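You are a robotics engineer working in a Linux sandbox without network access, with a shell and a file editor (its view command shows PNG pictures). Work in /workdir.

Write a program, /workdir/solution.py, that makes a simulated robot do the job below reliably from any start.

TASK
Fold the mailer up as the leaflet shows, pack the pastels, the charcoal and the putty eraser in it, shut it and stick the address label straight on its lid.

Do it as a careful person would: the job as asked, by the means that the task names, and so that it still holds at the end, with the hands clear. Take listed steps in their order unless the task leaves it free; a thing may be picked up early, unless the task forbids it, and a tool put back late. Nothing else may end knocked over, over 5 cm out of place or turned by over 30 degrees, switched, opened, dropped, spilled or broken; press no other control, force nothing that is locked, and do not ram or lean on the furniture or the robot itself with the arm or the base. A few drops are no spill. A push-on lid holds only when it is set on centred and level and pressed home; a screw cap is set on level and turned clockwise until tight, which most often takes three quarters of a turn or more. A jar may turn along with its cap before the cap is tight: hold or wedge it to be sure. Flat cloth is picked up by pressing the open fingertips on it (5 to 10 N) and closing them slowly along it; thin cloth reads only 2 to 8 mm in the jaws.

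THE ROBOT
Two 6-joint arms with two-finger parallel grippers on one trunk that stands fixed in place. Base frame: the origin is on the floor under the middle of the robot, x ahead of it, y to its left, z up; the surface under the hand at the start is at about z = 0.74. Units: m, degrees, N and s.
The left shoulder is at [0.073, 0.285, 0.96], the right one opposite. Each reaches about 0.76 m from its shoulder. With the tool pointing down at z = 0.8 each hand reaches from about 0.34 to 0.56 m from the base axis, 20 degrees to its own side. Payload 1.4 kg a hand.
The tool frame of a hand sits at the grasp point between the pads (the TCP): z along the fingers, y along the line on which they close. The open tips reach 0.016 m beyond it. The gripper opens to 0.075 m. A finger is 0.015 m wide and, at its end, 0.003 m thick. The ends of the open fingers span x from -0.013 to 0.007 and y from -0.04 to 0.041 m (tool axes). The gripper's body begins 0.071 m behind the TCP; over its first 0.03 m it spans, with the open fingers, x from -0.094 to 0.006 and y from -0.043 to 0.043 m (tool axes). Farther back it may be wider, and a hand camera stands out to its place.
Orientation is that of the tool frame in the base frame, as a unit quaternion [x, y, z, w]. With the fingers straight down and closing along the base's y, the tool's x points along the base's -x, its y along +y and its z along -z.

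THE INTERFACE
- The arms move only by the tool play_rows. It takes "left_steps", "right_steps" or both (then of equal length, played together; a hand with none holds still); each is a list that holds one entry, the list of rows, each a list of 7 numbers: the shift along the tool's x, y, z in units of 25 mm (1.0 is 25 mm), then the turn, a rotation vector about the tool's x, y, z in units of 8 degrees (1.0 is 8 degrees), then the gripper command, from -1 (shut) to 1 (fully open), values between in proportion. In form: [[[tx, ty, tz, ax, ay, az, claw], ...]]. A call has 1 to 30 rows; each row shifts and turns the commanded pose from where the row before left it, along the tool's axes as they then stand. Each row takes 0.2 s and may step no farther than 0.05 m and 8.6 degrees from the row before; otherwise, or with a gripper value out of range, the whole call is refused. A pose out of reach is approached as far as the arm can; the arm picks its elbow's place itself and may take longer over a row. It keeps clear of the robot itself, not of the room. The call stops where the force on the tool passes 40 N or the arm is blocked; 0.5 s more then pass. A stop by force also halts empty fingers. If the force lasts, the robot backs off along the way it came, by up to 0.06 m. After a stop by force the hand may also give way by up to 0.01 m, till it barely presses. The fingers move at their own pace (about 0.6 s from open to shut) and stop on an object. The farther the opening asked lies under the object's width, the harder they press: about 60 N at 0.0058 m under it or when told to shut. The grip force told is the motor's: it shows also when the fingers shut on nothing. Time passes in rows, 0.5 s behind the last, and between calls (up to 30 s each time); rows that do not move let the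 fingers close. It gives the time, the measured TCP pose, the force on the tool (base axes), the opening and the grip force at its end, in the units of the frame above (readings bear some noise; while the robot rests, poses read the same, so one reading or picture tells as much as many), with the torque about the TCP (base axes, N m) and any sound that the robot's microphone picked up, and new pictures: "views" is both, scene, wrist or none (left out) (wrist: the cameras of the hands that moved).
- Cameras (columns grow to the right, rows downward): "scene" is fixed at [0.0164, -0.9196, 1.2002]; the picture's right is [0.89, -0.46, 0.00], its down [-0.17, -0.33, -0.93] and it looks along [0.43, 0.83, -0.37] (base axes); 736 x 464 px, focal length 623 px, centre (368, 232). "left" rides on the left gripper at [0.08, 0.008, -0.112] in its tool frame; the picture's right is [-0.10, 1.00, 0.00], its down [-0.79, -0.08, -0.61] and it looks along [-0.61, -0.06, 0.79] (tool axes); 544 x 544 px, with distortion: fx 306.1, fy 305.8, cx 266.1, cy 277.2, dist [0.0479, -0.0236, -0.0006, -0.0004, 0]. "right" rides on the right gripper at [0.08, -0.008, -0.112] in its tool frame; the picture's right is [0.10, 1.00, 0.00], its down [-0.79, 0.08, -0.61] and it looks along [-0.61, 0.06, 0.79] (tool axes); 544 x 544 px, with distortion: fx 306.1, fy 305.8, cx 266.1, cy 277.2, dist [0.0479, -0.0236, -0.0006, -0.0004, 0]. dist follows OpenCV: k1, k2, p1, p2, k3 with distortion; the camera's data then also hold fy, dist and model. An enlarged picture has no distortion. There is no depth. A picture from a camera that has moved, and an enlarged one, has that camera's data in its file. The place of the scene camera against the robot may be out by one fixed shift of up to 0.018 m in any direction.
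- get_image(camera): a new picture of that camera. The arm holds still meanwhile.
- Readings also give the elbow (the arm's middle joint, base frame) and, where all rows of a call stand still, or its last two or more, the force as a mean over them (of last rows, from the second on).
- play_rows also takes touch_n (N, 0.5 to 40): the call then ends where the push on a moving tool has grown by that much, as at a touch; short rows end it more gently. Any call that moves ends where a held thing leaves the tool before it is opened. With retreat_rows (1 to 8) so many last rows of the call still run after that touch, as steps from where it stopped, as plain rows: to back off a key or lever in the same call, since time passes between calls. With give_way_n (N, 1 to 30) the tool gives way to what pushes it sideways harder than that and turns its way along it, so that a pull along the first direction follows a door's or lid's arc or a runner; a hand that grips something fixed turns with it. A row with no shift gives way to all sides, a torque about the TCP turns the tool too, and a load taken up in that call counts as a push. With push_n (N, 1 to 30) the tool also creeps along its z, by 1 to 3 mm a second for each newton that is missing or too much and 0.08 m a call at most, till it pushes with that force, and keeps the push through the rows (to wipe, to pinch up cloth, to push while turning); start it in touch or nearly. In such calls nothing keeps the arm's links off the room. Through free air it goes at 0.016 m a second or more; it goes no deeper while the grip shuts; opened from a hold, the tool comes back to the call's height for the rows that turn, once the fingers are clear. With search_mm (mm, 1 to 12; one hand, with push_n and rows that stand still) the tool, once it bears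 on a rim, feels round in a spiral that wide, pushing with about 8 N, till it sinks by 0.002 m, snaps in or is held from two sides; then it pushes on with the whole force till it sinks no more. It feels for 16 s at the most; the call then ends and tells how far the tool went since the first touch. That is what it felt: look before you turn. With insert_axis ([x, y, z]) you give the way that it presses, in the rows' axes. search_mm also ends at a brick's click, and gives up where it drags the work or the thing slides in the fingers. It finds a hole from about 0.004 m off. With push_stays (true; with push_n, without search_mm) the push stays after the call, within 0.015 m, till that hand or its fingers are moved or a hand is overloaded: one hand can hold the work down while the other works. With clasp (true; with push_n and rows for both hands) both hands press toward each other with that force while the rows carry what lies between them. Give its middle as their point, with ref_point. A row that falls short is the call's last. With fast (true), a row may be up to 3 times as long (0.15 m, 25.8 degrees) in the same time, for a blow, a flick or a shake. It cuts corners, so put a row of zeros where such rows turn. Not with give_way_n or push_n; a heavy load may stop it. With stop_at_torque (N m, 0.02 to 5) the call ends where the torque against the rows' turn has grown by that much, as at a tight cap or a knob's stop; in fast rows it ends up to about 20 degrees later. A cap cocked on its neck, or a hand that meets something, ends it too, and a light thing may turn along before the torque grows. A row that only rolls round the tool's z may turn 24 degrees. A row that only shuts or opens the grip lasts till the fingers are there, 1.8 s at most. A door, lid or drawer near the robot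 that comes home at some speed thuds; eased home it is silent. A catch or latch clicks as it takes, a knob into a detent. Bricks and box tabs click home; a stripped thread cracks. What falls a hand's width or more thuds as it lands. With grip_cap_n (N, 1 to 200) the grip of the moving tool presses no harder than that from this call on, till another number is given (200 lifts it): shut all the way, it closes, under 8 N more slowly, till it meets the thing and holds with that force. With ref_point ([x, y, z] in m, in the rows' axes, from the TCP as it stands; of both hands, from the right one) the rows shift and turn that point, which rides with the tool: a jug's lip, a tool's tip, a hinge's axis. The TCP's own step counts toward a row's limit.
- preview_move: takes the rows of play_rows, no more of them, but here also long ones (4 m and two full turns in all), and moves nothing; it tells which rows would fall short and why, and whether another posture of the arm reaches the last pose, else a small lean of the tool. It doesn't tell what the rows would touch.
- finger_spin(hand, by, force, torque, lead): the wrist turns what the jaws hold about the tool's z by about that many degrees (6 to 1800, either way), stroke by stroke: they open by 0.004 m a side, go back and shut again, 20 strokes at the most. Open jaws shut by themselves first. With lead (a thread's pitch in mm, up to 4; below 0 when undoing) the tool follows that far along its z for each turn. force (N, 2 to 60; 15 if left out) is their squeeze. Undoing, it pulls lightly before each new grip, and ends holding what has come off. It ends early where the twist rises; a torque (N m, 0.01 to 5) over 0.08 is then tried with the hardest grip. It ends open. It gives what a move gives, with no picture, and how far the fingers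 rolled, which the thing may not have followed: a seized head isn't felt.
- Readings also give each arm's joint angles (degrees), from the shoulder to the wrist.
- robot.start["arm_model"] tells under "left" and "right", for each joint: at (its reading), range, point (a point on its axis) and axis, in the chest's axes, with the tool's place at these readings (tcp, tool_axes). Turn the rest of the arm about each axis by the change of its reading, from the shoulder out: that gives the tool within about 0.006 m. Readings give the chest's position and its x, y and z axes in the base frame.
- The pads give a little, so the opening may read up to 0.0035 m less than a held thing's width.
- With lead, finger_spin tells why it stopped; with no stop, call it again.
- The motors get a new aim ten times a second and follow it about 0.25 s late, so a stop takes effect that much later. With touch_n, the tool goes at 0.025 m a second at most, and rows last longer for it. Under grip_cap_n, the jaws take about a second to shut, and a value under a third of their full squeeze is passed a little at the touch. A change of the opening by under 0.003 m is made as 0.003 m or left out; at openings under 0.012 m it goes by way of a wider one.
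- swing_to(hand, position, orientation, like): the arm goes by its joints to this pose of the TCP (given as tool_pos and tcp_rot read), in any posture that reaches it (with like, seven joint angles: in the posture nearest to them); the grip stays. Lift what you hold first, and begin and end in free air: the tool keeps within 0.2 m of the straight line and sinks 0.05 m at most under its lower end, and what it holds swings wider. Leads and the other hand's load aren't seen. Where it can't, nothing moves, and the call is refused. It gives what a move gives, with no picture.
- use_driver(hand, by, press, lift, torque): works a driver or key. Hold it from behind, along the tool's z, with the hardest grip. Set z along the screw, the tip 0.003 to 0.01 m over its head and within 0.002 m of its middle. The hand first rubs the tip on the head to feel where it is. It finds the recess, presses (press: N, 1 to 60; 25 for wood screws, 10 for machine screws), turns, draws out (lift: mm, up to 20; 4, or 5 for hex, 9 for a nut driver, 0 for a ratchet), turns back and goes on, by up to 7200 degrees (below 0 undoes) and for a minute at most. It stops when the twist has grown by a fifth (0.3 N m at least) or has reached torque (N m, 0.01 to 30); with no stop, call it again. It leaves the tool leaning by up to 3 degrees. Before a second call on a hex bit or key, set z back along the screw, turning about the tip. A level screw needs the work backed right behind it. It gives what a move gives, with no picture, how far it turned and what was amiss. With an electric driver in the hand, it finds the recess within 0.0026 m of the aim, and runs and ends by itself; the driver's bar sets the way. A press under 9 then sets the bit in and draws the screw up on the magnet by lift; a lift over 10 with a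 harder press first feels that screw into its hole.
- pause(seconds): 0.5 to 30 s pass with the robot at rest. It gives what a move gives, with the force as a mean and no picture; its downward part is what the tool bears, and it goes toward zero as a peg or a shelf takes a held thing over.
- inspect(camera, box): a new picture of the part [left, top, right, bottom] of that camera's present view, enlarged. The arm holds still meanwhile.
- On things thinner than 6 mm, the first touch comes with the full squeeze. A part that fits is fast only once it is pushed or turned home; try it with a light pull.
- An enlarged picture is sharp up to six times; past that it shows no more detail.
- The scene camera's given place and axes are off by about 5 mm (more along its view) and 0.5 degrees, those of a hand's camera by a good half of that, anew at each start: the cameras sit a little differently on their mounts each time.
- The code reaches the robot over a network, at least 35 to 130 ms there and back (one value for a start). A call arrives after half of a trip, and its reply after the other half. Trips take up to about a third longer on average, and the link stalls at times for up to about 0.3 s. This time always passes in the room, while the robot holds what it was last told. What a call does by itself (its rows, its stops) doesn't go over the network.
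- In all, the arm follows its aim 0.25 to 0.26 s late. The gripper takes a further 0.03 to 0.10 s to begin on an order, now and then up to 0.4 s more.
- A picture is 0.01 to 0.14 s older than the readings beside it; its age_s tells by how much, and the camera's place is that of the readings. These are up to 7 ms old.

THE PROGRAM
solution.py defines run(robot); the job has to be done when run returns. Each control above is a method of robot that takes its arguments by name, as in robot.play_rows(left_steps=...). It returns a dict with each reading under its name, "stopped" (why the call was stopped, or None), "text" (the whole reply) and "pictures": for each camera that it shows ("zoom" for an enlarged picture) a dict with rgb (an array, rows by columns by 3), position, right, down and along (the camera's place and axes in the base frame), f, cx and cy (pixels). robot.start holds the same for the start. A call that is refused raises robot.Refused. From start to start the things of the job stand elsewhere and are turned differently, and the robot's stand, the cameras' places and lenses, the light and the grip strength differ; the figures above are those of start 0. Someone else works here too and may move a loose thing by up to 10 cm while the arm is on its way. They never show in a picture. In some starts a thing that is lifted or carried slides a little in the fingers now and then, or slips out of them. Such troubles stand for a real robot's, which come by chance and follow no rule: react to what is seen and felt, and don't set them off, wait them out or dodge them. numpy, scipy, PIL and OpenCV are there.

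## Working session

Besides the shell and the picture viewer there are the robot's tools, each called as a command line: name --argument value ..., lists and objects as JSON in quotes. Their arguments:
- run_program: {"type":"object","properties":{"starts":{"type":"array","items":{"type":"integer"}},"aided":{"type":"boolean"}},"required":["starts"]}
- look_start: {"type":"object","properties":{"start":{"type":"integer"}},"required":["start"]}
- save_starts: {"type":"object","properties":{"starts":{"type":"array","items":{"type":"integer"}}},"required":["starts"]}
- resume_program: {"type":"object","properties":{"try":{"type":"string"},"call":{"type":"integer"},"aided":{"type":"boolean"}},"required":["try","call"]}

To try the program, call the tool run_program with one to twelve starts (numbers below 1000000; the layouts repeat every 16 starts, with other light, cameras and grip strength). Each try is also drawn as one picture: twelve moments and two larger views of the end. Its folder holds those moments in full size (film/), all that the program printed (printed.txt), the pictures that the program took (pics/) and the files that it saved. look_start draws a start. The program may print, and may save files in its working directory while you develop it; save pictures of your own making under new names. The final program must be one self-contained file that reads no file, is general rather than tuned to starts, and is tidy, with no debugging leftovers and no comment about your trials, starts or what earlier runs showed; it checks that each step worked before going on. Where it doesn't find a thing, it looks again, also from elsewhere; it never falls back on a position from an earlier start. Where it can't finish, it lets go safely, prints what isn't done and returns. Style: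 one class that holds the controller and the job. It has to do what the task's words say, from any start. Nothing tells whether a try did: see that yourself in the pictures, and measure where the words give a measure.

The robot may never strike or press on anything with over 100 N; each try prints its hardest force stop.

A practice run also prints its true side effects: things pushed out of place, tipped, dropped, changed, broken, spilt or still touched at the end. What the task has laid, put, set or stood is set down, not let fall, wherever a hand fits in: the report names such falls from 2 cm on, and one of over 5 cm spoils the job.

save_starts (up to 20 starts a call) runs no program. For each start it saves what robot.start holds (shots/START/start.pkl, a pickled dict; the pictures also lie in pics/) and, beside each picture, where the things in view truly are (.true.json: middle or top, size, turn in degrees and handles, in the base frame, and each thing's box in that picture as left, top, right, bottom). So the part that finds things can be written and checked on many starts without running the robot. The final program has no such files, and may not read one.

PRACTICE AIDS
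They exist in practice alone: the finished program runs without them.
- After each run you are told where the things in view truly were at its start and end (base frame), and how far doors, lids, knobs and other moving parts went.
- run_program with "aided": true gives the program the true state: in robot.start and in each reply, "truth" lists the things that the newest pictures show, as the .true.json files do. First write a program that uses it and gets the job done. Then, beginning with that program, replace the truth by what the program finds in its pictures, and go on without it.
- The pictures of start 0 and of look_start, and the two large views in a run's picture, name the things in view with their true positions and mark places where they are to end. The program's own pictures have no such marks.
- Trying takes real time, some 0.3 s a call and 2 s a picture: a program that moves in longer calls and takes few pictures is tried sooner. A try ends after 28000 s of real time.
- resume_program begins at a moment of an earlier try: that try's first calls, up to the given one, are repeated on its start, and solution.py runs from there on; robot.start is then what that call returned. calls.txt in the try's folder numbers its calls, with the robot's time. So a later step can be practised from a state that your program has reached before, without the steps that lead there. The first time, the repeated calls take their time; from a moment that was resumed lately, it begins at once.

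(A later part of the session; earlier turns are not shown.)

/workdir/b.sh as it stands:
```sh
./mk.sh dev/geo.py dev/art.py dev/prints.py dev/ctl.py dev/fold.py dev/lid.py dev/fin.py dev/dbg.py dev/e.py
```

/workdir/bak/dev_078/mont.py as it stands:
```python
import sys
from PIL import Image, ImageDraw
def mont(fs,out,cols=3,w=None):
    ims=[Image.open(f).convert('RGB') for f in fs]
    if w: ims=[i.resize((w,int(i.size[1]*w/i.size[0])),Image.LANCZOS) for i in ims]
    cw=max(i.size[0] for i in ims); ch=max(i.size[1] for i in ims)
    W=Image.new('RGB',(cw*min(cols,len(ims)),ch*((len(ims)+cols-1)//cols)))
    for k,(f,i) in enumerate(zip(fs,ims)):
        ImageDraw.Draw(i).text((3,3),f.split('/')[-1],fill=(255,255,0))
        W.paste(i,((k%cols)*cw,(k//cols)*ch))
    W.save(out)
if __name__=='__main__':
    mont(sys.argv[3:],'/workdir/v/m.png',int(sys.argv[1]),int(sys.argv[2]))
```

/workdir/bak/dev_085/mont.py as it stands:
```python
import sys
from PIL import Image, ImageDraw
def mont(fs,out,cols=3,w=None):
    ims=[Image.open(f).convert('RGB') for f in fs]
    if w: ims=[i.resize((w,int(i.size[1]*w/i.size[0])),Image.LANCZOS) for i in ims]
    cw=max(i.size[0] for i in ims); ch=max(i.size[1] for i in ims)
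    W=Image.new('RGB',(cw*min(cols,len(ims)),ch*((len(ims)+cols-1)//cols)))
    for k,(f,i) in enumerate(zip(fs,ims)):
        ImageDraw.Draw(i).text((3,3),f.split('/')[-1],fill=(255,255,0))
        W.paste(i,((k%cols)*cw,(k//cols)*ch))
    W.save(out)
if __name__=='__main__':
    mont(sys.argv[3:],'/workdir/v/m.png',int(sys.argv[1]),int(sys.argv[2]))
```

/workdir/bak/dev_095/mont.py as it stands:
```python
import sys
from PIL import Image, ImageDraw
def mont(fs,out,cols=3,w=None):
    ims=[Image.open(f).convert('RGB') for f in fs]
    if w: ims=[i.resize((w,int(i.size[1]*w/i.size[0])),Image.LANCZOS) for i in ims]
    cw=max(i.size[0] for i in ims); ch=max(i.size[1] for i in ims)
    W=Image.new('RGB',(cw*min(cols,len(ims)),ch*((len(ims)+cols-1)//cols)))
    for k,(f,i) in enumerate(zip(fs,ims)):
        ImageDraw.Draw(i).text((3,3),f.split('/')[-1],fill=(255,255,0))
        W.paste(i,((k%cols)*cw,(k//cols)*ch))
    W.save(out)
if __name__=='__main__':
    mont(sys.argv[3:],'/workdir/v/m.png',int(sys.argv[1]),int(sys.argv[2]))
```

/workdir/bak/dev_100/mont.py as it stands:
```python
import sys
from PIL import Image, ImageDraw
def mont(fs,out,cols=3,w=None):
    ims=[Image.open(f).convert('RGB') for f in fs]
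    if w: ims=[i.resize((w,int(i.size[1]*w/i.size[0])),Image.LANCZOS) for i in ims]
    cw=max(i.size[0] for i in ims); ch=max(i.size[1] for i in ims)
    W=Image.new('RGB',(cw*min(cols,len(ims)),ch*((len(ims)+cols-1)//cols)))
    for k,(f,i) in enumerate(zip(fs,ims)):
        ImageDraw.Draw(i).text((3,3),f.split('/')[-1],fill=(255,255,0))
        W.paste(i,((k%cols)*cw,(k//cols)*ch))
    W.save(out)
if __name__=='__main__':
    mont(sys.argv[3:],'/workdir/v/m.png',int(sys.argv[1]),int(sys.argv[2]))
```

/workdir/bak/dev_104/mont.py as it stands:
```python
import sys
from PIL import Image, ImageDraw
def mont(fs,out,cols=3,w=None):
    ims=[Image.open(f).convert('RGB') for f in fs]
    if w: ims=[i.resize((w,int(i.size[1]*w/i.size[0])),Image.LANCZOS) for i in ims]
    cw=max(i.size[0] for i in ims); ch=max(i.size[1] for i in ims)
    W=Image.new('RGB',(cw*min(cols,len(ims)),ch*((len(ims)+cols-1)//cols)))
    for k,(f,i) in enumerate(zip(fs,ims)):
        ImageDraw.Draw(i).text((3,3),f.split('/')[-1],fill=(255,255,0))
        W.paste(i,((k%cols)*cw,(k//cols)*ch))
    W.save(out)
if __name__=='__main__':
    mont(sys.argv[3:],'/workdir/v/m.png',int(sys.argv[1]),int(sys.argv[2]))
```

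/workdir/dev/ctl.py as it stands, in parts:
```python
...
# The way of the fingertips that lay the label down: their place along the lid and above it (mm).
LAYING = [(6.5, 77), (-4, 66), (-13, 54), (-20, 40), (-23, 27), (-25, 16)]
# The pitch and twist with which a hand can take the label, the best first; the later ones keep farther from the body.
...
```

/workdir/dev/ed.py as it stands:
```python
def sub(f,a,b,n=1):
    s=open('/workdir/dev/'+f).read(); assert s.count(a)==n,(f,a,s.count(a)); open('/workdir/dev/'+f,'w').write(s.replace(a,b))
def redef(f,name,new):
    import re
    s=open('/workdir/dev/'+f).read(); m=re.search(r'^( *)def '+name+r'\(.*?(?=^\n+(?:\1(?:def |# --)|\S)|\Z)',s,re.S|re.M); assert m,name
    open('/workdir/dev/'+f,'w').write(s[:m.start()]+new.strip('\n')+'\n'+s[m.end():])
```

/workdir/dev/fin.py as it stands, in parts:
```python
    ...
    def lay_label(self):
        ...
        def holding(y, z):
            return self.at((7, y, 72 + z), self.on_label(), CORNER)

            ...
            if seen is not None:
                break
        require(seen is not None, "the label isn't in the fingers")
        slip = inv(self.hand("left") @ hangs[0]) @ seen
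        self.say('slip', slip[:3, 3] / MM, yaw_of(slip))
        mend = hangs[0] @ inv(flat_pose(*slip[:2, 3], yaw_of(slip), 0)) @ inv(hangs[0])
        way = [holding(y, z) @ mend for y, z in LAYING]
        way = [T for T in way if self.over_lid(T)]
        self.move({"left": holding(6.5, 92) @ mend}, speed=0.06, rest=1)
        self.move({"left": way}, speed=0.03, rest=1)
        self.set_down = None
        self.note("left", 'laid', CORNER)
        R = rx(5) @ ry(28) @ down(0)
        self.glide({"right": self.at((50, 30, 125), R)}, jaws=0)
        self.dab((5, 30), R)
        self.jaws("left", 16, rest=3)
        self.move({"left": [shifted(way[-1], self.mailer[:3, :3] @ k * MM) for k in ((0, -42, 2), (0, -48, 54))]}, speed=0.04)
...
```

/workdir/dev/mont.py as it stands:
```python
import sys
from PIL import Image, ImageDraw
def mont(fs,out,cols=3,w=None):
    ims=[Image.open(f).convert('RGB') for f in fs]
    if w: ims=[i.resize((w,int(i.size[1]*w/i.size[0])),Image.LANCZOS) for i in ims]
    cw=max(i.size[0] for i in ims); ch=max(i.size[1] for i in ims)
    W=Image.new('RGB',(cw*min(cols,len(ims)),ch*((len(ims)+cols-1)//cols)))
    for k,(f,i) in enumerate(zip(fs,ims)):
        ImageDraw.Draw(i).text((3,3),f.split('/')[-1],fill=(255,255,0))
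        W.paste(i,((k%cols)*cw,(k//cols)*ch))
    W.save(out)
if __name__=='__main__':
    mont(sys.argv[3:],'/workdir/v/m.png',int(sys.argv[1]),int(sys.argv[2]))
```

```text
truly, at the start (base frame, m): mailer middle [0.252, 0.032, 0.741], turned -72.0 degrees; pastels middle [0.391, -0.285, 0.757], turned -67.0 degrees; mailer inside top [0.256, 0.033, 0.743], turned -72.0 degrees; charcoal middle [0.32, -0.311, 0.756], turned -73.0 degrees; putty eraser middle [0.263, -0.342, 0.756], turned -62.0 degrees; label middle [0.298, 0.38, 0.815], turned -90.0 degrees; picking board middle [0.329, -0.307, 0.744], turned -70.0 degrees; mailer back wall middle [0.342, 0.062, 0.741], turned to -0.0 degrees (shut 90.0, open 0.0); mailer right inner wall middle [0.318, -0.168, 0.741], turned to 0.0 degrees (shut 90.0, open 0.0); mailer front wall middle [0.162, 0.002, 0.741], turned to -0.0 degrees (shut 90.0, open 0.0); mailer right wall top middle [0.306, -0.132, 0.741], turned to 0.0 degrees (shut 90.0, open 0.0); mailer left outer wall middle [0.21, 0.159, 0.741], turned to -0.0 degrees (shut 90.0, open 0.0); mailer left back ear middle [0.302, 0.177, 0.741], turned to 0.0 degrees (shut 90.0, open 0.0); mailer right outer wall middle [0.294, -0.095, 0.741], turned to -0.0 degrees (shut 90.0, open 0.0); mailer right back ear middle [0.378, -0.054, 0.741], turned to 0.0 degrees (shut 90.0, open 0.0); mailer leaflet middle [0.579, -0.335, 0.873], turned -90.0 degrees
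truly, at the end (base frame, m): mailer middle [0.385, 0.048, 0.741], turned -103.0 degrees; label middle [0.387, 0.042, 0.812], turned -102.0 degrees; label feeder middle [0.324, 0.38, 0.777], turned -90.0 degrees; picking board middle [0.337, -0.325, 0.744], turned -78.0 degrees; mailer left wall top middle [0.405, 0.141, 0.813], turned to 87.5 degrees (shut 90.0, open 0.0); mailer left front ear middle [0.373, 0.148, 0.776], turned to 89.5 degrees (shut 90.0, open 0.0); mailer left outer wall middle [0.406, 0.144, 0.777], turned to 89.6 degrees (shut 90.0, open 0.0); mailer left lid wing middle [0.405, 0.133, 0.784], turned to 89.2 degrees (shut 90.0, open 0.0); mailer left inner wall middle [0.405, 0.137, 0.778], turned to 92.0 degrees (shut 90.0, open 0.0); mailer leaflet middle [0.584, -0.333, 0.873], turned -91.0 degrees; folded orange t-shirt middle [0.322, 0.585, 0.771], turned -89.0 degrees; folded orange t-shirt middle [0.331, 0.578, 0.75], turned -91.0 degrees; mailer right wall top middle [0.364, -0.045, 0.813], turned to 88.8 degrees (shut 90.0, open 0.0); mailer front wall middle [0.327, 0.061, 0.777], turned to 89.4 degrees (shut 90.0, open 0.0); mailer lid middle [0.385, 0.048, 0.81], turned to 91.4 degrees (shut 90.0, open 0.0); mailer right outer wall middle [0.363, -0.048, 0.777], turned to 89.6 degrees (shut 90.0, open 0.0)
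truly, parts that move: mailer back wall turns from 90 (shut) to 0 (open) degrees: -0 at the start, -0 to 147.6 on the way, 90.9 at the end; mailer right inner wall turns from 90 (shut) to 0 (open) degrees: 0 at the start, -0.1 to 110.3 on the way, 90.6 at the end; mailer front wall turns from 90 (shut) to 0 (open) degrees: -0 at the start, -0 to 153 on the way, 89.4 at the end; mailer right wall top turns from 90 (shut) to 0 (open) degrees: 0 at the start, -0.1 to 99 on the way, 88.8 at the end; mailer left outer wall turns from 90 (shut) to 0 (open) degrees: -0 at the start, -0 to 90.2 on the way, 89.6 at the end; mailer left back ear turns from 90 (shut) to 0 (open) degrees: 0 at the start, -13.4 to 143.8 on the way, 89.5 at the end; mailer right outer wall turns from 90 (shut) to 0 (open) degrees: -0 at the start, -0 to 90.2 on the way, 89.6 at the end; mailer right back ear turns from 90 (shut) to 0 (open) degrees: 0 at the start, -27.8 to 150.7 on the way, 89.5 at the end
The mailer is folded, packed, shut and labelled.

start 74: the program ran to its end; ended at 1421 s after 598 calls; force stops 0; side effects: none; picture: runs/104_start74/film.png
truly, at the start (base frame, m): mailer middle [0.3, 0.011, 0.741], turned -95.0 degrees; pastels middle [0.39, -0.435, 0.757], turned -91.0 degrees; mailer inside top [0.304, 0.011, 0.743], turned -95.0 degrees; charcoal middle [0.315, -0.43, 0.756], turned -97.0 degrees; putty eraser middle [0.251, -0.436, 0.756], turned -86.0 degrees; label middle [0.298, 0.33, 0.815], turned -90.0 degrees; label feeder middle [0.324, 0.33, 0.777], turned -90.0 degrees; folded orange t-shirt middle [0.322, 0.535, 0.771], turned -89.0 degrees; mailer left inner wall middle [0.317, 0.221, 0.741], turned to 0.0 degrees (shut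 90.0, open 0.0); folded orange t-shirt middle [0.331, 0.528, 0.75], turned -91.0 degrees; mailer right inner wall middle [0.283, -0.199, 0.741], turned to 0.0 degrees (shut 90.0, open 0.0); mailer left wall top middle [0.314, 0.183, 0.741], turned to 0.0 degrees (shut 90.0, open 0.0); mailer right wall top middle [0.286, -0.161, 0.741], turned to 0.0 degrees (shut 90.0, open 0.0); picking board middle [0.325, -0.431, 0.744], turned -94.0 degrees; mailer right outer wall middle [0.289, -0.123, 0.741], turned to -0.0 degrees (shut 90.0, open 0.0); mailer left outer wall middle [0.311, 0.145, 0.741], turned to -0.0 degrees (shut 90.0, open 0.0)
truly, at the end (base frame, m): mailer middle [0.387, 0.042, 0.741], turned -101.0 degrees; label middle [0.392, 0.044, 0.812], turned -100.0 degrees; label feeder middle [0.324, 0.33, 0.777], turned -90.0 degrees; picking board middle [0.324, -0.431, 0.744], turned -94.0 degrees; mailer left wall top middle [0.405, 0.135, 0.813], turned to 86.2 degrees (shut 90.0, open 0.0); folded orange t-shirt middle [0.322, 0.535, 0.771], turned -89.0 degrees; mailer left front ear middle [0.373, 0.142, 0.776], turned to 89.5 degrees (shut 90.0, open 0.0); folded orange t-shirt middle [0.331, 0.528, 0.75], turned -91.0 degrees; mailer left outer wall middle [0.406, 0.139, 0.777], turned to 89.6 degrees (shut 90.0, open 0.0); mailer left lid wing middle [0.405, 0.127, 0.784], turned to 89.2 degrees (shut 90.0, open 0.0); mailer left inner wall middle [0.405, 0.132, 0.778], turned to 93.2 degrees (shut 90.0, open 0.0); mailer leaflet middle [0.588, -0.382, 0.873], turned -92.0 degrees; mailer right wall top middle [0.369, -0.052, 0.813], turned to 88.9 degrees (shut 90.0, open 0.0); mailer front wall middle [0.329, 0.053, 0.777], turned to 89.4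 degrees (shut 90.0, open 0.0); mailer lid middle [0.388, 0.042, 0.81], turned to 91.4 degrees (shut 90.0, open 0.0); mailer right outer wall middle [0.368, -0.055, 0.777], turned to 89.6 degrees (shut 90.0, open 0.0)
truly, parts that move: mailer left inner wall turns from 90 (shut) to 0 (open) degrees: 0 at the start, 0 to 107.8 on the way, 93.2 at the end; mailer right inner wall turns from 90 (shut) to 0 (open) degrees: 0 at the start, 0 to 106.7 on the way, 90.5 at the end; mailer left wall top turns from 90 (shut) to 0 (open) degrees: 0 at the start, -1.9 to 92.6 on the way, 86.2 at the end; mailer right wall top turns from 90 (shut) to 0 (open) degrees: 0 at the start, -0.8 to 99.3 on the way, 88.9 at the end; mailer right outer wall turns from 90 (shut) to 0 (open) degrees: -0 at the start, -0 to 90.3 on the way, 89.6 at the end; mailer left outer wall turns from 90 (shut) to 0 (open) degrees: -0 at the start, -0.2 to 90 on the way, 89.6 at the end; mailer left back ear turns from 90 (shut) to 0 (open) degrees: 0 at the start, -13.2 to 141.2 on the way, 89.5 at the end; mailer left front ear turns from 90 (shut) to 0 (open) degrees: -0 at the start, -58.8 to 138.6 on the way, 89.5 at the end
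The mailer is folded, packed, shut and labelled.

start 76: the program ran to its end; ended at 1508 s after 661 calls; force stops 0; side effects: none; picture: runs/104_start76/film.png
truly, at the start (base frame, m): mailer middle [0.253, 0.022, 0.741], turned -96.0 degrees; pastels middle [0.37, -0.406, 0.757], turned -90.0 degrees; mailer inside top [0.257, 0.021, 0.743], turned -96.0 degrees; charcoal middle [0.295, -0.401, 0.756], turned -96.0 degrees; putty eraser middle [0.231, -0.408, 0.756], turned -85.0 degrees; label middle [0.298, 0.38, 0.815], turned -90.0 degrees; mailer back wall middle [0.347, 0.013, 0.741], turned to -0.0 degrees (shut 90.0, open 0.0); picking board middle [0.305, -0.402, 0.744], turned -93.0 degrees; mailer front wall middle [0.159, 0.031, 0.741], turned to -0.0 degrees (shut 90.0, open 0.0); mailer right outer wall middle [0.24, -0.112, 0.741], turned to -0.0 degrees (shut 90.0, open 0.0); mailer left outer wall middle [0.266, 0.155, 0.741], turned to -0.0 degrees (shut 90.0, open 0.0); mailer right back ear middle [0.334, -0.108, 0.741], turned to 0.0 degrees (shut 90.0, open 0.0); mailer left back ear middle [0.357, 0.134, 0.741], turned to 0.0 degrees (shut 90.0, open 0.0); mailer leaflet middle [0.579, -0.335, 0.873], turned -90.0 degrees; mailer right inner wall middle [0.232, -0.188, 0.741], turned to 0.0 degrees (shut 90.0, open 0.0); mailer lid middle [0.439, 0.004, 0.741], turned to -0.0 degrees (shut 90.0, open 0.0)
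truly, at the end (base frame, m): mailer middle [0.396, 0.041, 0.741], turned -102.0 degrees; label middle [0.402, 0.036, 0.812], turned -101.0 degrees; label feeder middle [0.324, 0.38, 0.777], turned -90.0 degrees; picking board middle [0.303, -0.404, 0.744], turned -93.0 degrees; mailer left wall top middle [0.415, 0.134, 0.813], turned to 85.8 degrees (shut 90.0, open 0.0); mailer left front ear middle [0.383, 0.141, 0.776], turned to 89.5 degrees (shut 90.0, open 0.0); mailer left outer wall middle [0.416, 0.137, 0.777], turned to 89.6 degrees (shut 90.0, open 0.0); mailer left lid wing middle [0.415, 0.126, 0.784], turned to 89.2 degrees (shut 90.0, open 0.0); mailer left inner wall middle [0.415, 0.13, 0.778], turned to 93.6 degrees (shut 90.0, open 0.0); mailer leaflet middle [0.584, -0.332, 0.873], turned -91.0 degrees; folded orange t-shirt middle [0.322, 0.585, 0.771], turned -89.0 degrees; folded orange t-shirt middle [0.331, 0.578, 0.75], turned -91.0 degrees; mailer right wall top middle [0.376, -0.052, 0.813], turned to 87.8 degrees (shut 90.0, open 0.0); mailer front wall middle [0.338, 0.053, 0.777], turned to 89.4 degrees (shut 90.0, open 0.0); mailer lid middle [0.396, 0.041, 0.81], turned to 91.3 degrees (shut 90.0, open 0.0); mailer right outer wall middle [0.375, -0.056, 0.777], turned to 89.6 degrees (shut 90.0, open 0.0)
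truly, parts that move: mailer back wall turns from 90 (shut) to 0 (open) degrees: -0 at the start, -0 to 146.8 on the way, 91 at the end; mailer front wall turns from 90 (shut) to 0 (open) degrees: -0 at the start, -0 to 153.4 on the way, 89.4 at the end; mailer right outer wall turns from 90 (shut) to 0 (open) degrees: -0 at the start, -0 to 90.2 on the way, 89.6 at the end; mailer left outer wall turns from 90 (shut) to 0 (open) degrees: -0 at the start, -0.8 to 90.1 on the way, 89.6 at the end; mailer right back ear turns from 90 (shut) to 0 (open) degrees: 0 at the start, -25.4 to 136.7 on the way, 89.5 at the end; mailer left back ear turns from 90 (shut) to 0 (open) degrees: 0 at the start, -11.9 to 145.1 on the way, 89.5 at the end; mailer right inner wall turns from 90 (shut) to 0 (open) degrees: 0 at the start, 0 to 107.6 on the way, 91.7 at the end; mailer lid turns from 90 (shut) to 0 (open) degrees: -0 at the start, -43.5 to 91.5 on the way, 91.3 at the end
Trouble: the fingers don't hold the pastels
Trouble: the fingers don't hold the putty eraser
The mailer is folded, packed, shut and labelled.
```

```bash
cd /workdir && ls runs/104_start61/film | tail -5 && ls runs/104_start61/pics | tail -32 | tr '\n' ' ' && cat > dev/ends.py <<'E'
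"montage of the last hand picture of each start of a run"
import sys,glob,cv2,numpy as np
ims=[]
for d in sorted(glob.glob(f'/workdir/runs/{sys.argv[1]}_*')):
    f=sorted(glob.glob(d+'/pics/*_right.png'))[-1]
    im=cv2.resize(cv2.imread(f)[0:330,110:440],(260,260),interpolation=cv2.INTER_AREA)
    cv2.putText(im,d.split('start')[-1],(4,16),0,0.55,(0,255,255),2); ims.append(im)
while len(ims)%4: ims.append(0*ims[0])
cv2.imwrite('/workdir/v/ends.png',np.vstack([np.hstack(ims[i:i+4]) for i in range(0,len(ims),4)]))
E
python3 dev/ends.py 104
```

```text
07_832s.png
08_976s.png
09_1145s.png
10_1412s.png
11_1623s.png
616_left.json 616_left.png 627_right.json 627_right.png 630_right.json 630_right.png 638_right.json 638_right.png 642_left.json 642_left.png 651_right.json 651_right.png 658_right.json 658_right.png 660_right.json 660_right.png 672_right.json 672_right.png 674_right.json 674_right.png 675_right.json 675_right.png 677_left.json 677_left.png 682_left.json 682_left.png 691_right.json 691_right.png 759_right.json 759_right.png 760_right.json 760_right.png 
```

View /workdir/v/ends.png

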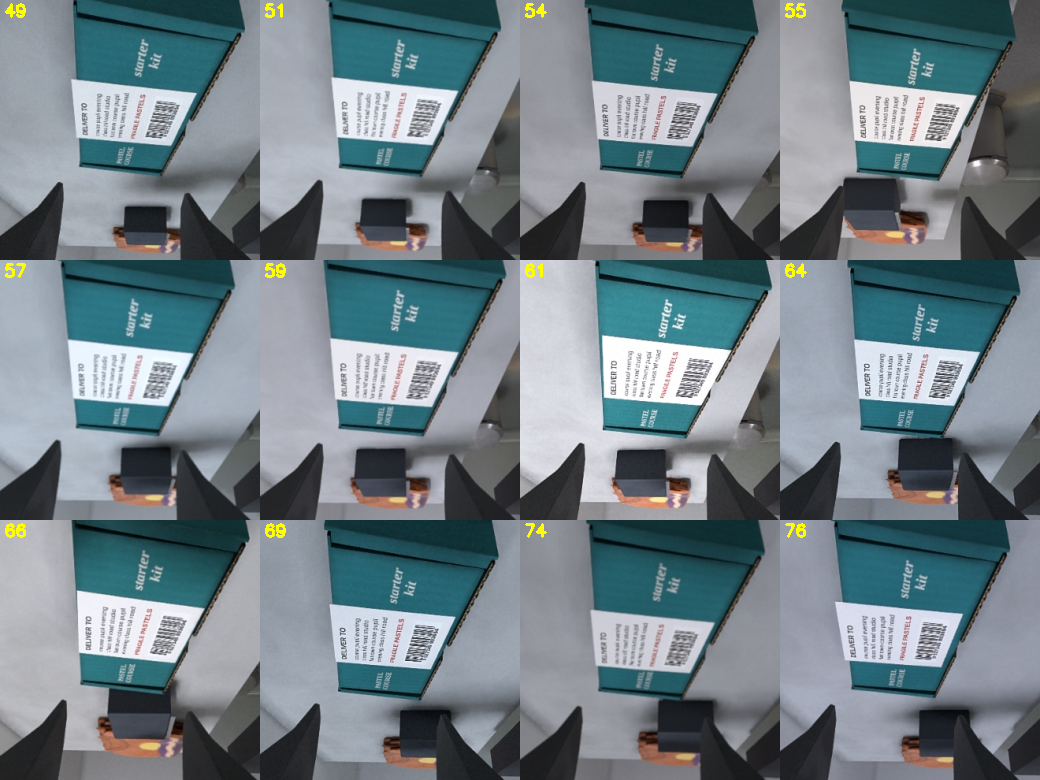

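```bash
cd /workdir; ls v | grep -i leaf; ls runs/104_start61/pics | grep png | awk -F_ '$1>490 && $1<665' | tr '\n' ' '; cat dev/pic.py | head -20
```

```text
leaf.png
498_right.png 501_right.png 520_right.png 522_right.png 531_right.png 535_right.png 537_right.png 546_right.png 560_left.png 569_left.png 576_right.png 584_right.png 587_left.png 589_left.png 591_left.png 601_right.png 605_right.png 613_right.png 616_left.png 627_right.png 630_right.png 638_right.png 642_left.png 651_right.png 658_right.png 660_right.png "pic.py run call... : montage of the pictures taken at these get_image calls"
import sys,glob,re,os
sys.path.insert(0,'/workdir/dev'); from mont import mont
d=glob.glob(f'/workdir/runs/{sys.argv[1]}')[0]
calls=[int(l.split()[0].strip(':.')) for l in open(d+'/calls.txt') if 'get_image' in l]
fs=sorted((f for f in glob.glob(d+'/pics/*.png') if not os.path.basename(f).startswith('000')),key=lambda f:int(os.path.basename(f).split('_')[0]))
m=dict(zip(calls[::-1],fs[::-1])); sel=[m[min(m,key=lambda k:abs(k-int(c)))] for c in sys.argv[2:]]; print(len(calls),len(fs),sel)
mont(sel,'/workdir/v/m.png',3,400)
```

```bash
cd /workdir && python3 - <<'E'
import sys; sys.path.insert(0,'dev')
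from mont import mont
import glob
mont([glob.glob(f'runs/104_start61/pics/{n}_*.png')[0] for n in (535,546,576,584,591,601,613,627,638,642,651)]+['v/leaf.png'],'v/m.png',4,300)
E
```

```text
(no output)
```

View /workdir/v/m.png

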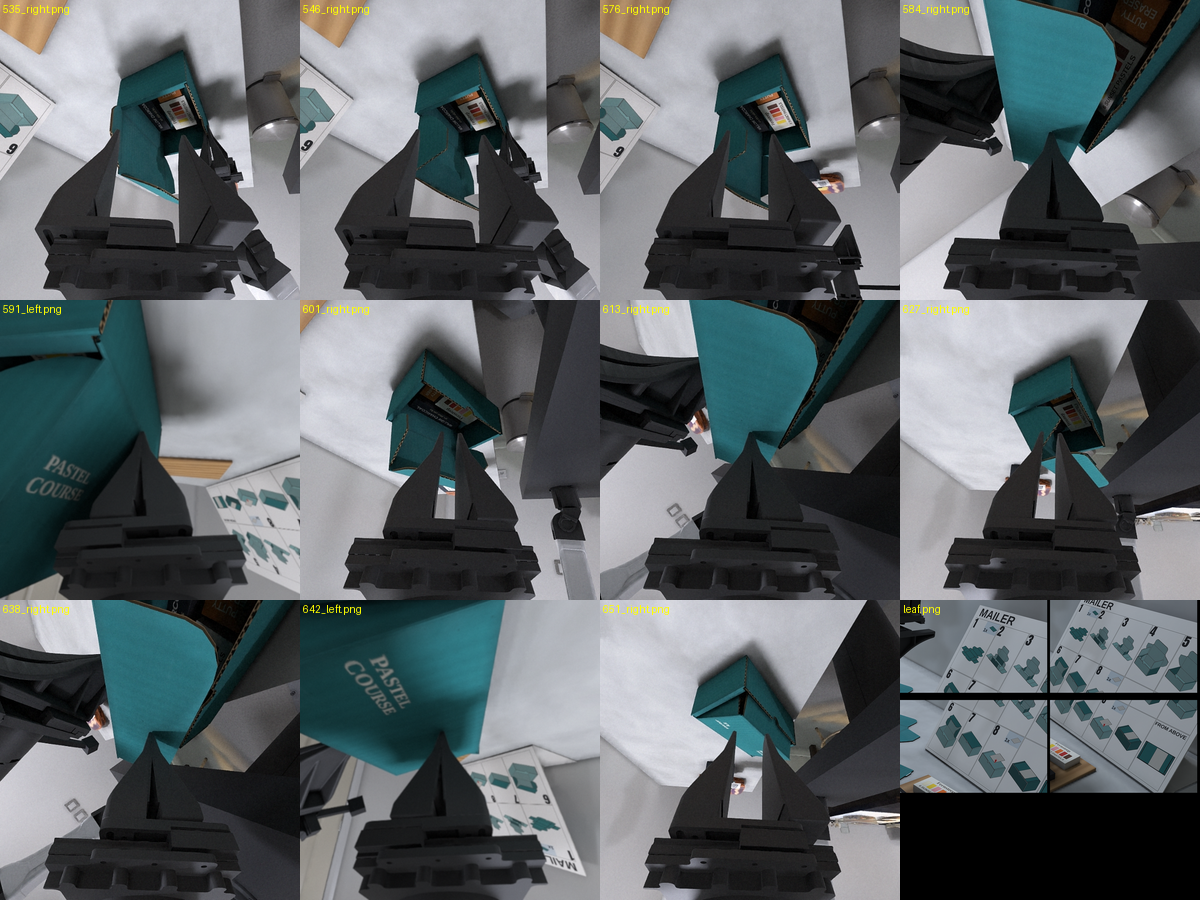

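```bash
cd /workdir && python3 - <<'E'
exec(open('dev/ed.py').read())
sub('ctl.py','LAYING = [(6.5, 77), (-4, 66), (-13, 54), (-20, 40), (-23, 27), (-25, 16)]','LAYING = [(4.5, 77), (-6, 66), (-15, 54), (-22, 40), (-25, 27), (-27, 16)]')
sub('fin.py','holding(6.5, 92) @ mend','holding(LAYING[0][0], 92) @ mend')
E
./b.sh; cat dev/e.py
```

```text
built
def exp(robot):
    LAST[:]=99,8; begin(robot).run()
```

run_program --starts '[61,49,76,77,79,83,88,93,94,95,100,109]' --aided true

```text
start 61: the program ran to its end; ended at 1400 s after 567 calls; force stops 0; side effects: none; picture: runs/105_start61/film.png
truly, at the start (base frame, m): mailer middle [0.376, 0.023, 0.741], turned -99.0 degrees; pastels middle [0.502, -0.299, 0.757], turned -73.0 degrees; mailer inside top [0.38, 0.023, 0.743], turned -99.0 degrees; charcoal middle [0.429, -0.317, 0.756], turned -79.0 degrees; putty eraser middle [0.369, -0.342, 0.756], turned -68.0 degrees; label middle [0.398, 0.38, 0.815], turned -90.0 degrees; mailer front wall middle [0.283, 0.038, 0.741], turned to 0.0 degrees (shut 90.0, open 0.0); mailer right front ear middle [0.265, -0.082, 0.741], turned to -0.0 degrees (shut 90.0, open 0.0); mailer left front ear middle [0.303, 0.158, 0.741], turned to -0.0 degrees (shut 90.0, open 0.0); mailer right inner wall middle [0.343, -0.185, 0.741], turned to 0.0 degrees (shut 90.0, open 0.0); mailer right wall top middle [0.349, -0.147, 0.741], turned to 0.0 degrees (shut 90.0, open 0.0); mailer right outer wall middle [0.355, -0.109, 0.741], turned to -0.0 degrees (shut 90.0, open 0.0); mailer left outer wall middle [0.397, 0.156, 0.741], turned to -0.0 degrees (shut 90.0, open 0.0); picking board middle [0.439, -0.315, 0.744], turned -76.0 degrees; mailer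 right back ear middle [0.449, -0.111, 0.741], turned to 0.0 degrees (shut 90.0, open 0.0); mailer back wall middle [0.469, 0.008, 0.741], turned to -0.0 degrees (shut 90.0, open 0.0)
truly, at the end (base frame, m): mailer middle [0.266, 0.005, 0.741], turned -81.0 degrees; pastels middle [0.253, 0.029, 0.752], turned -81.0 degrees; label middle [0.398, 0.38, 0.815], turned -90.0 degrees; mailer right lid wing middle [0.274, -0.082, 0.822], turned to 88.5 degrees (shut 90.0, open 0.0); mailer right wall top middle [0.28, -0.089, 0.813], turned to 89.5 degrees (shut 90.0, open 0.0); mailer tuck flap middle [0.201, -0.005, 0.86], turned to 64.0 degrees (shut 90.0, open 0.0); mailer right outer wall middle [0.281, -0.092, 0.777], turned to 89.6 degrees (shut 90.0, open 0.0); mailer lid middle [0.276, 0.007, 0.844], turned to 55.1 degrees (shut 90.0, open 0.0); label feeder middle [0.424, 0.38, 0.777], turned -90.0 degrees; mailer front wall middle [0.208, -0.004, 0.777], turned to 91.0 degrees (shut 90.0, open 0.0); mailer back wall middle [0.323, 0.014, 0.777], turned to 91.1 degrees (shut 90.0, open 0.0); mailer left lid wing middle [0.248, 0.091, 0.822], turned to 88.5 degrees (shut 90.0, open 0.0); mailer left wall top middle [0.251, 0.099, 0.813], turned to 86.8 degrees (shut 90.0, open 0.0); mailer left inner wall middle [0.252, 0.095, 0.778], turned to 92.6 degrees (shut 90.0, open 0.0); mailer left outer wall middle [0.251, 0.102, 0.777], turned to 89.6 degrees (shut 90.0, open 0.0); picking board middle [0.439, -0.315, 0.744], turned -76.0 degrees
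truly, parts that move: mailer front wall turns from 90 (shut) to 0 (open) degrees: 0 at the start, 0 to 153.7 on the way, 91 at the end; mailer right front ear turns from 90 (shut) to 0 (open) degrees: -0 at the start, -53.9 to 138.3 on the way, 89.5 at the end; mailer left front ear turns from 90 (shut) to 0 (open) degrees: -0 at the start, -53.9 to 149 on the way, 89.5 at the end; mailer right inner wall turns from 90 (shut) to 0 (open) degrees: 0 at the start, 0 to 106.6 on the way, 89.9 at the end; mailer right wall top turns from 90 (shut) to 0 (open) degrees: 0 at the start, -0.1 to 98.8 on the way, 89.5 at the end; mailer right outer wall turns from 90 (shut) to 0 (open) degrees: -0 at the start, -0 to 90.1 on the way, 89.6 at the end; mailer left outer wall turns from 90 (shut) to 0 (open) degrees: -0 at the start, -0.9 to 90.3 on the way, 89.6 at the end; mailer right back ear turns from 90 (shut) to 0 (open) degrees: 0 at the start, -18.2 to 143 on the way, 89.5 at the end
Trouble: an arm is halted time and again
Trouble: the lid doesn't stay shut
Trouble: an arm is halted time and again
Trouble: the lid doesn't stay shut
Not done: shut the lid; lay the label on the lid; press the label on

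start 49: the program ran to its end; ended at 1448 s after 655 calls; force stops 0; side effects: none; picture: runs/105_start49/film.png
truly, at the start (base frame, m): mailer middle [0.401, 0.117, 0.741], turned -88.0 degrees; pastels middle [0.435, -0.28, 0.757], turned -111.0 degrees; mailer inside top [0.405, 0.117, 0.743], turned -88.0 degrees; charcoal middle [0.366, -0.25, 0.756], turned -117.0 degrees; putty eraser middle [0.304, -0.233, 0.756], turned -106.0 degrees; mailer front wall middle [0.307, 0.114, 0.741], turned to 0.0 degrees (shut 90.0, open 0.0); mailer left front ear middle [0.304, 0.235, 0.741], turned to -0.0 degrees (shut 90.0, open 0.0); mailer right front ear middle [0.313, -0.007, 0.741], turned to -0.0 degrees (shut 90.0, open 0.0); mailer left outer wall middle [0.396, 0.251, 0.741], turned to -0.0 degrees (shut 90.0, open 0.0); mailer right inner wall middle [0.409, -0.094, 0.741], turned to 0.0 degrees (shut 90.0, open 0.0); mailer right outer wall middle [0.406, -0.017, 0.741], turned to -0.0 degrees (shut 90.0, open 0.0); picking board middle [0.376, -0.254, 0.744], turned -114.0 degrees; mailer left wall top middle [0.395, 0.29, 0.741], turned to 0.0 degrees (shut 90.0, open 0.0); mailer back wall middle [0.496, 0.121, 0.741], turned to -0.0 degrees (shut 90.0, open 0.0); mailer right wall top middle [0.408, -0.055, 0.741], turned to 0.0 degrees (shut 90.0, open 0.0); mailer left back ear middle [0.49, 0.242, 0.741], turned to 0.0 degrees (shut 90.0, open 0.0)
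truly, at the end (base frame, m): label middle [0.394, 0.036, 0.812], turned -102.0 degrees; picking board middle [0.376, -0.254, 0.744], turned -114.0 degrees; label feeder middle [0.374, 0.48, 0.777], turned -90.0 degrees; mailer left wall top middle [0.416, 0.132, 0.813], turned to 84.4 degrees (shut 90.0, open 0.0); mailer left outer wall middle [0.417, 0.135, 0.777], turned to 89.6 degrees (shut 90.0, open 0.0); mailer left inner wall middle [0.415, 0.128, 0.778], turned to 95.0 degrees (shut 90.0, open 0.0); mailer right wall top middle [0.372, -0.053, 0.813], turned to 90.0 degrees (shut 90.0, open 0.0); mailer front wall middle [0.336, 0.053, 0.777], turned to 89.4 degrees (shut 90.0, open 0.0); mailer right outer wall middle [0.371, -0.056, 0.777], turned to 89.6 degrees (shut 90.0, open 0.0); mailer lid middle [0.395, 0.039, 0.81], turned to 91.5 degrees (shut 90.0, open 0.0); mailer right lid wing middle [0.375, -0.046, 0.784], turned to 89.2 degrees (shut 90.0, open 0.0); mailer leaflet middle [0.629, -0.235, 0.873], turned -90.0 degrees; mailer back wall middle [0.451, 0.026, 0.777], turned to 90.8 degrees (shut 90.0, open 0.0); folded orange t-shirt middle [0.372, 0.685, 0.771], turned -89.0 degrees; folded orange t-shirt middle [0.381, 0.678, 0.75], turned -91.0 degrees
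truly, parts that move: mailer front wall turns from 90 (shut) to 0 (open) degrees: 0 at the start, 0 to 153.2 on the way, 89.4 at the end; mailer left front ear turns from 90 (shut) to 0 (open) degrees: -0 at the start, -52.2 to 148.2 on the way, 89.5 at the end; mailer right front ear turns from 90 (shut) to 0 (open) degrees: -0 at the start, -52.2 to 136 on the way, 89.5 at the end; mailer left outer wall turns from 90 (shut) to 0 (open) degrees: -0 at the start, -0.9 to 90.3 on the way, 89.6 at the end; mailer right inner wall turns from 90 (shut) to 0 (open) degrees: 0 at the start, 0 to 105.6 on the way, 89.4 at the end; mailer right outer wall turns from 90 (shut) to 0 (open) degrees: -0 at the start, -0 to 90.3 on the way, 89.6 at the end; mailer left wall top turns from 90 (shut) to 0 (open) degrees: 0 at the start, -0.1 to 93.6 on the way, 84.4 at the end; mailer back wall turns from 90 (shut) to 0 (open) degrees: -0 at the start, -0 to 144.6 on the way, 90.8 at the end
Trouble: the label isn't seen on the lid
The mailer is folded, packed, shut and labelled.

start 76: the program ran to its end; ended at 1501 s after 640 calls; force stops 0; side effects: none; picture: runs/105_start76/film.png
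truly, at the start (base frame, m): mailer middle [0.253, 0.022, 0.741], turned -96.0 degrees; pastels middle [0.37, -0.406, 0.757], turned -90.0 degrees; mailer inside top [0.257, 0.021, 0.743], turned -96.0 degrees; charcoal middle [0.295, -0.401, 0.756], turned -96.0 degrees; putty eraser middle [0.231, -0.408, 0.756], turned -85.0 degrees; label middle [0.298, 0.38, 0.815], turned -90.0 degrees; mailer back wall middle [0.347, 0.013, 0.741], turned to -0.0 degrees (shut 90.0, open 0.0); picking board middle [0.305, -0.402, 0.744], turned -93.0 degrees; mailer front wall middle [0.159, 0.031, 0.741], turned to -0.0 degrees (shut 90.0, open 0.0); mailer right outer wall middle [0.24, -0.112, 0.741], turned to -0.0 degrees (shut 90.0, open 0.0); mailer left outer wall middle [0.266, 0.155, 0.741], turned to -0.0 degrees (shut 90.0, open 0.0); mailer right back ear middle [0.334, -0.108, 0.741], turned to 0.0 degrees (shut 90.0, open 0.0); mailer left back ear middle [0.357, 0.134, 0.741], turned to 0.0 degrees (shut 90.0, open 0.0); mailer leaflet middle [0.579, -0.335, 0.873], turned -90.0 degrees; mailer right inner wall middle [0.232, -0.188, 0.741], turned to 0.0 degrees (shut 90.0, open 0.0); mailer lid middle [0.439, 0.004, 0.741], turned to -0.0 degrees (shut 90.0, open 0.0)
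truly, at the end (base frame, m): mailer middle [0.396, 0.041, 0.741], turned -101.0 degrees; label middle [0.397, 0.035, 0.812], turned -101.0 degrees; label feeder middle [0.324, 0.38, 0.777], turned -90.0 degrees; picking board middle [0.303, -0.404, 0.744], turned -93.0 degrees; mailer left wall top middle [0.415, 0.135, 0.813], turned to 85.4 degrees (shut 90.0, open 0.0); mailer left front ear middle [0.383, 0.141, 0.776], turned to 89.5 degrees (shut 90.0, open 0.0); mailer left outer wall middle [0.416, 0.138, 0.777], turned to 89.6 degrees (shut 90.0, open 0.0); mailer left lid wing middle [0.415, 0.127, 0.784], turned to 89.2 degrees (shut 90.0, open 0.0); mailer leaflet middle [0.584, -0.333, 0.873], turned -91.0 degrees; mailer left inner wall middle [0.414, 0.131, 0.778], turned to 94.0 degrees (shut 90.0, open 0.0); folded orange t-shirt middle [0.322, 0.585, 0.771], turned -89.0 degrees; folded orange t-shirt middle [0.331, 0.578, 0.75], turned -91.0 degrees; mailer right wall top middle [0.378, -0.052, 0.813], turned to 87.1 degrees (shut 90.0, open 0.0); mailer front wall middle [0.338, 0.053, 0.777], turned to 89.4 degrees (shut 90.0, open 0.0); mailer lid middle [0.397, 0.041, 0.81], turned to 91.5 degrees (shut 90.0, open 0.0); mailer right outer wall middle [0.377, -0.055, 0.777], turned to 89.6 degrees (shut 90.0, open 0.0)
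truly, parts that move: mailer back wall turns from 90 (shut) to 0 (open) degrees: -0 at the start, -0 to 146.4 on the way, 90.8 at the end; mailer front wall turns from 90 (shut) to 0 (open) degrees: -0 at the start, -0 to 155.3 on the way, 89.4 at the end; mailer right outer wall turns from 90 (shut) to 0 (open) degrees: -0 at the start, -0 to 90.2 on the way, 89.6 at the end; mailer left outer wall turns from 90 (shut) to 0 (open) degrees: -0 at the start, -0.2 to 90 on the way, 89.6 at the end; mailer right back ear turns from 90 (shut) to 0 (open) degrees: 0 at the start, -24.3 to 143.1 on the way, 89.5 at the end; mailer left back ear turns from 90 (shut) to 0 (open) degrees: 0 at the start, -11.3 to 141.9 on the way, 89.5 at the end; mailer right inner wall turns from 90 (shut) to 0 (open) degrees: 0 at the start, 0 to 110.5 on the way, 92.3 at the end; mailer lid turns from 90 (shut) to 0 (open) degrees: -0 at the start, -43.5 to 91.5 on the way, 91.5 at the end
Trouble: the fingers don't hold the putty eraser
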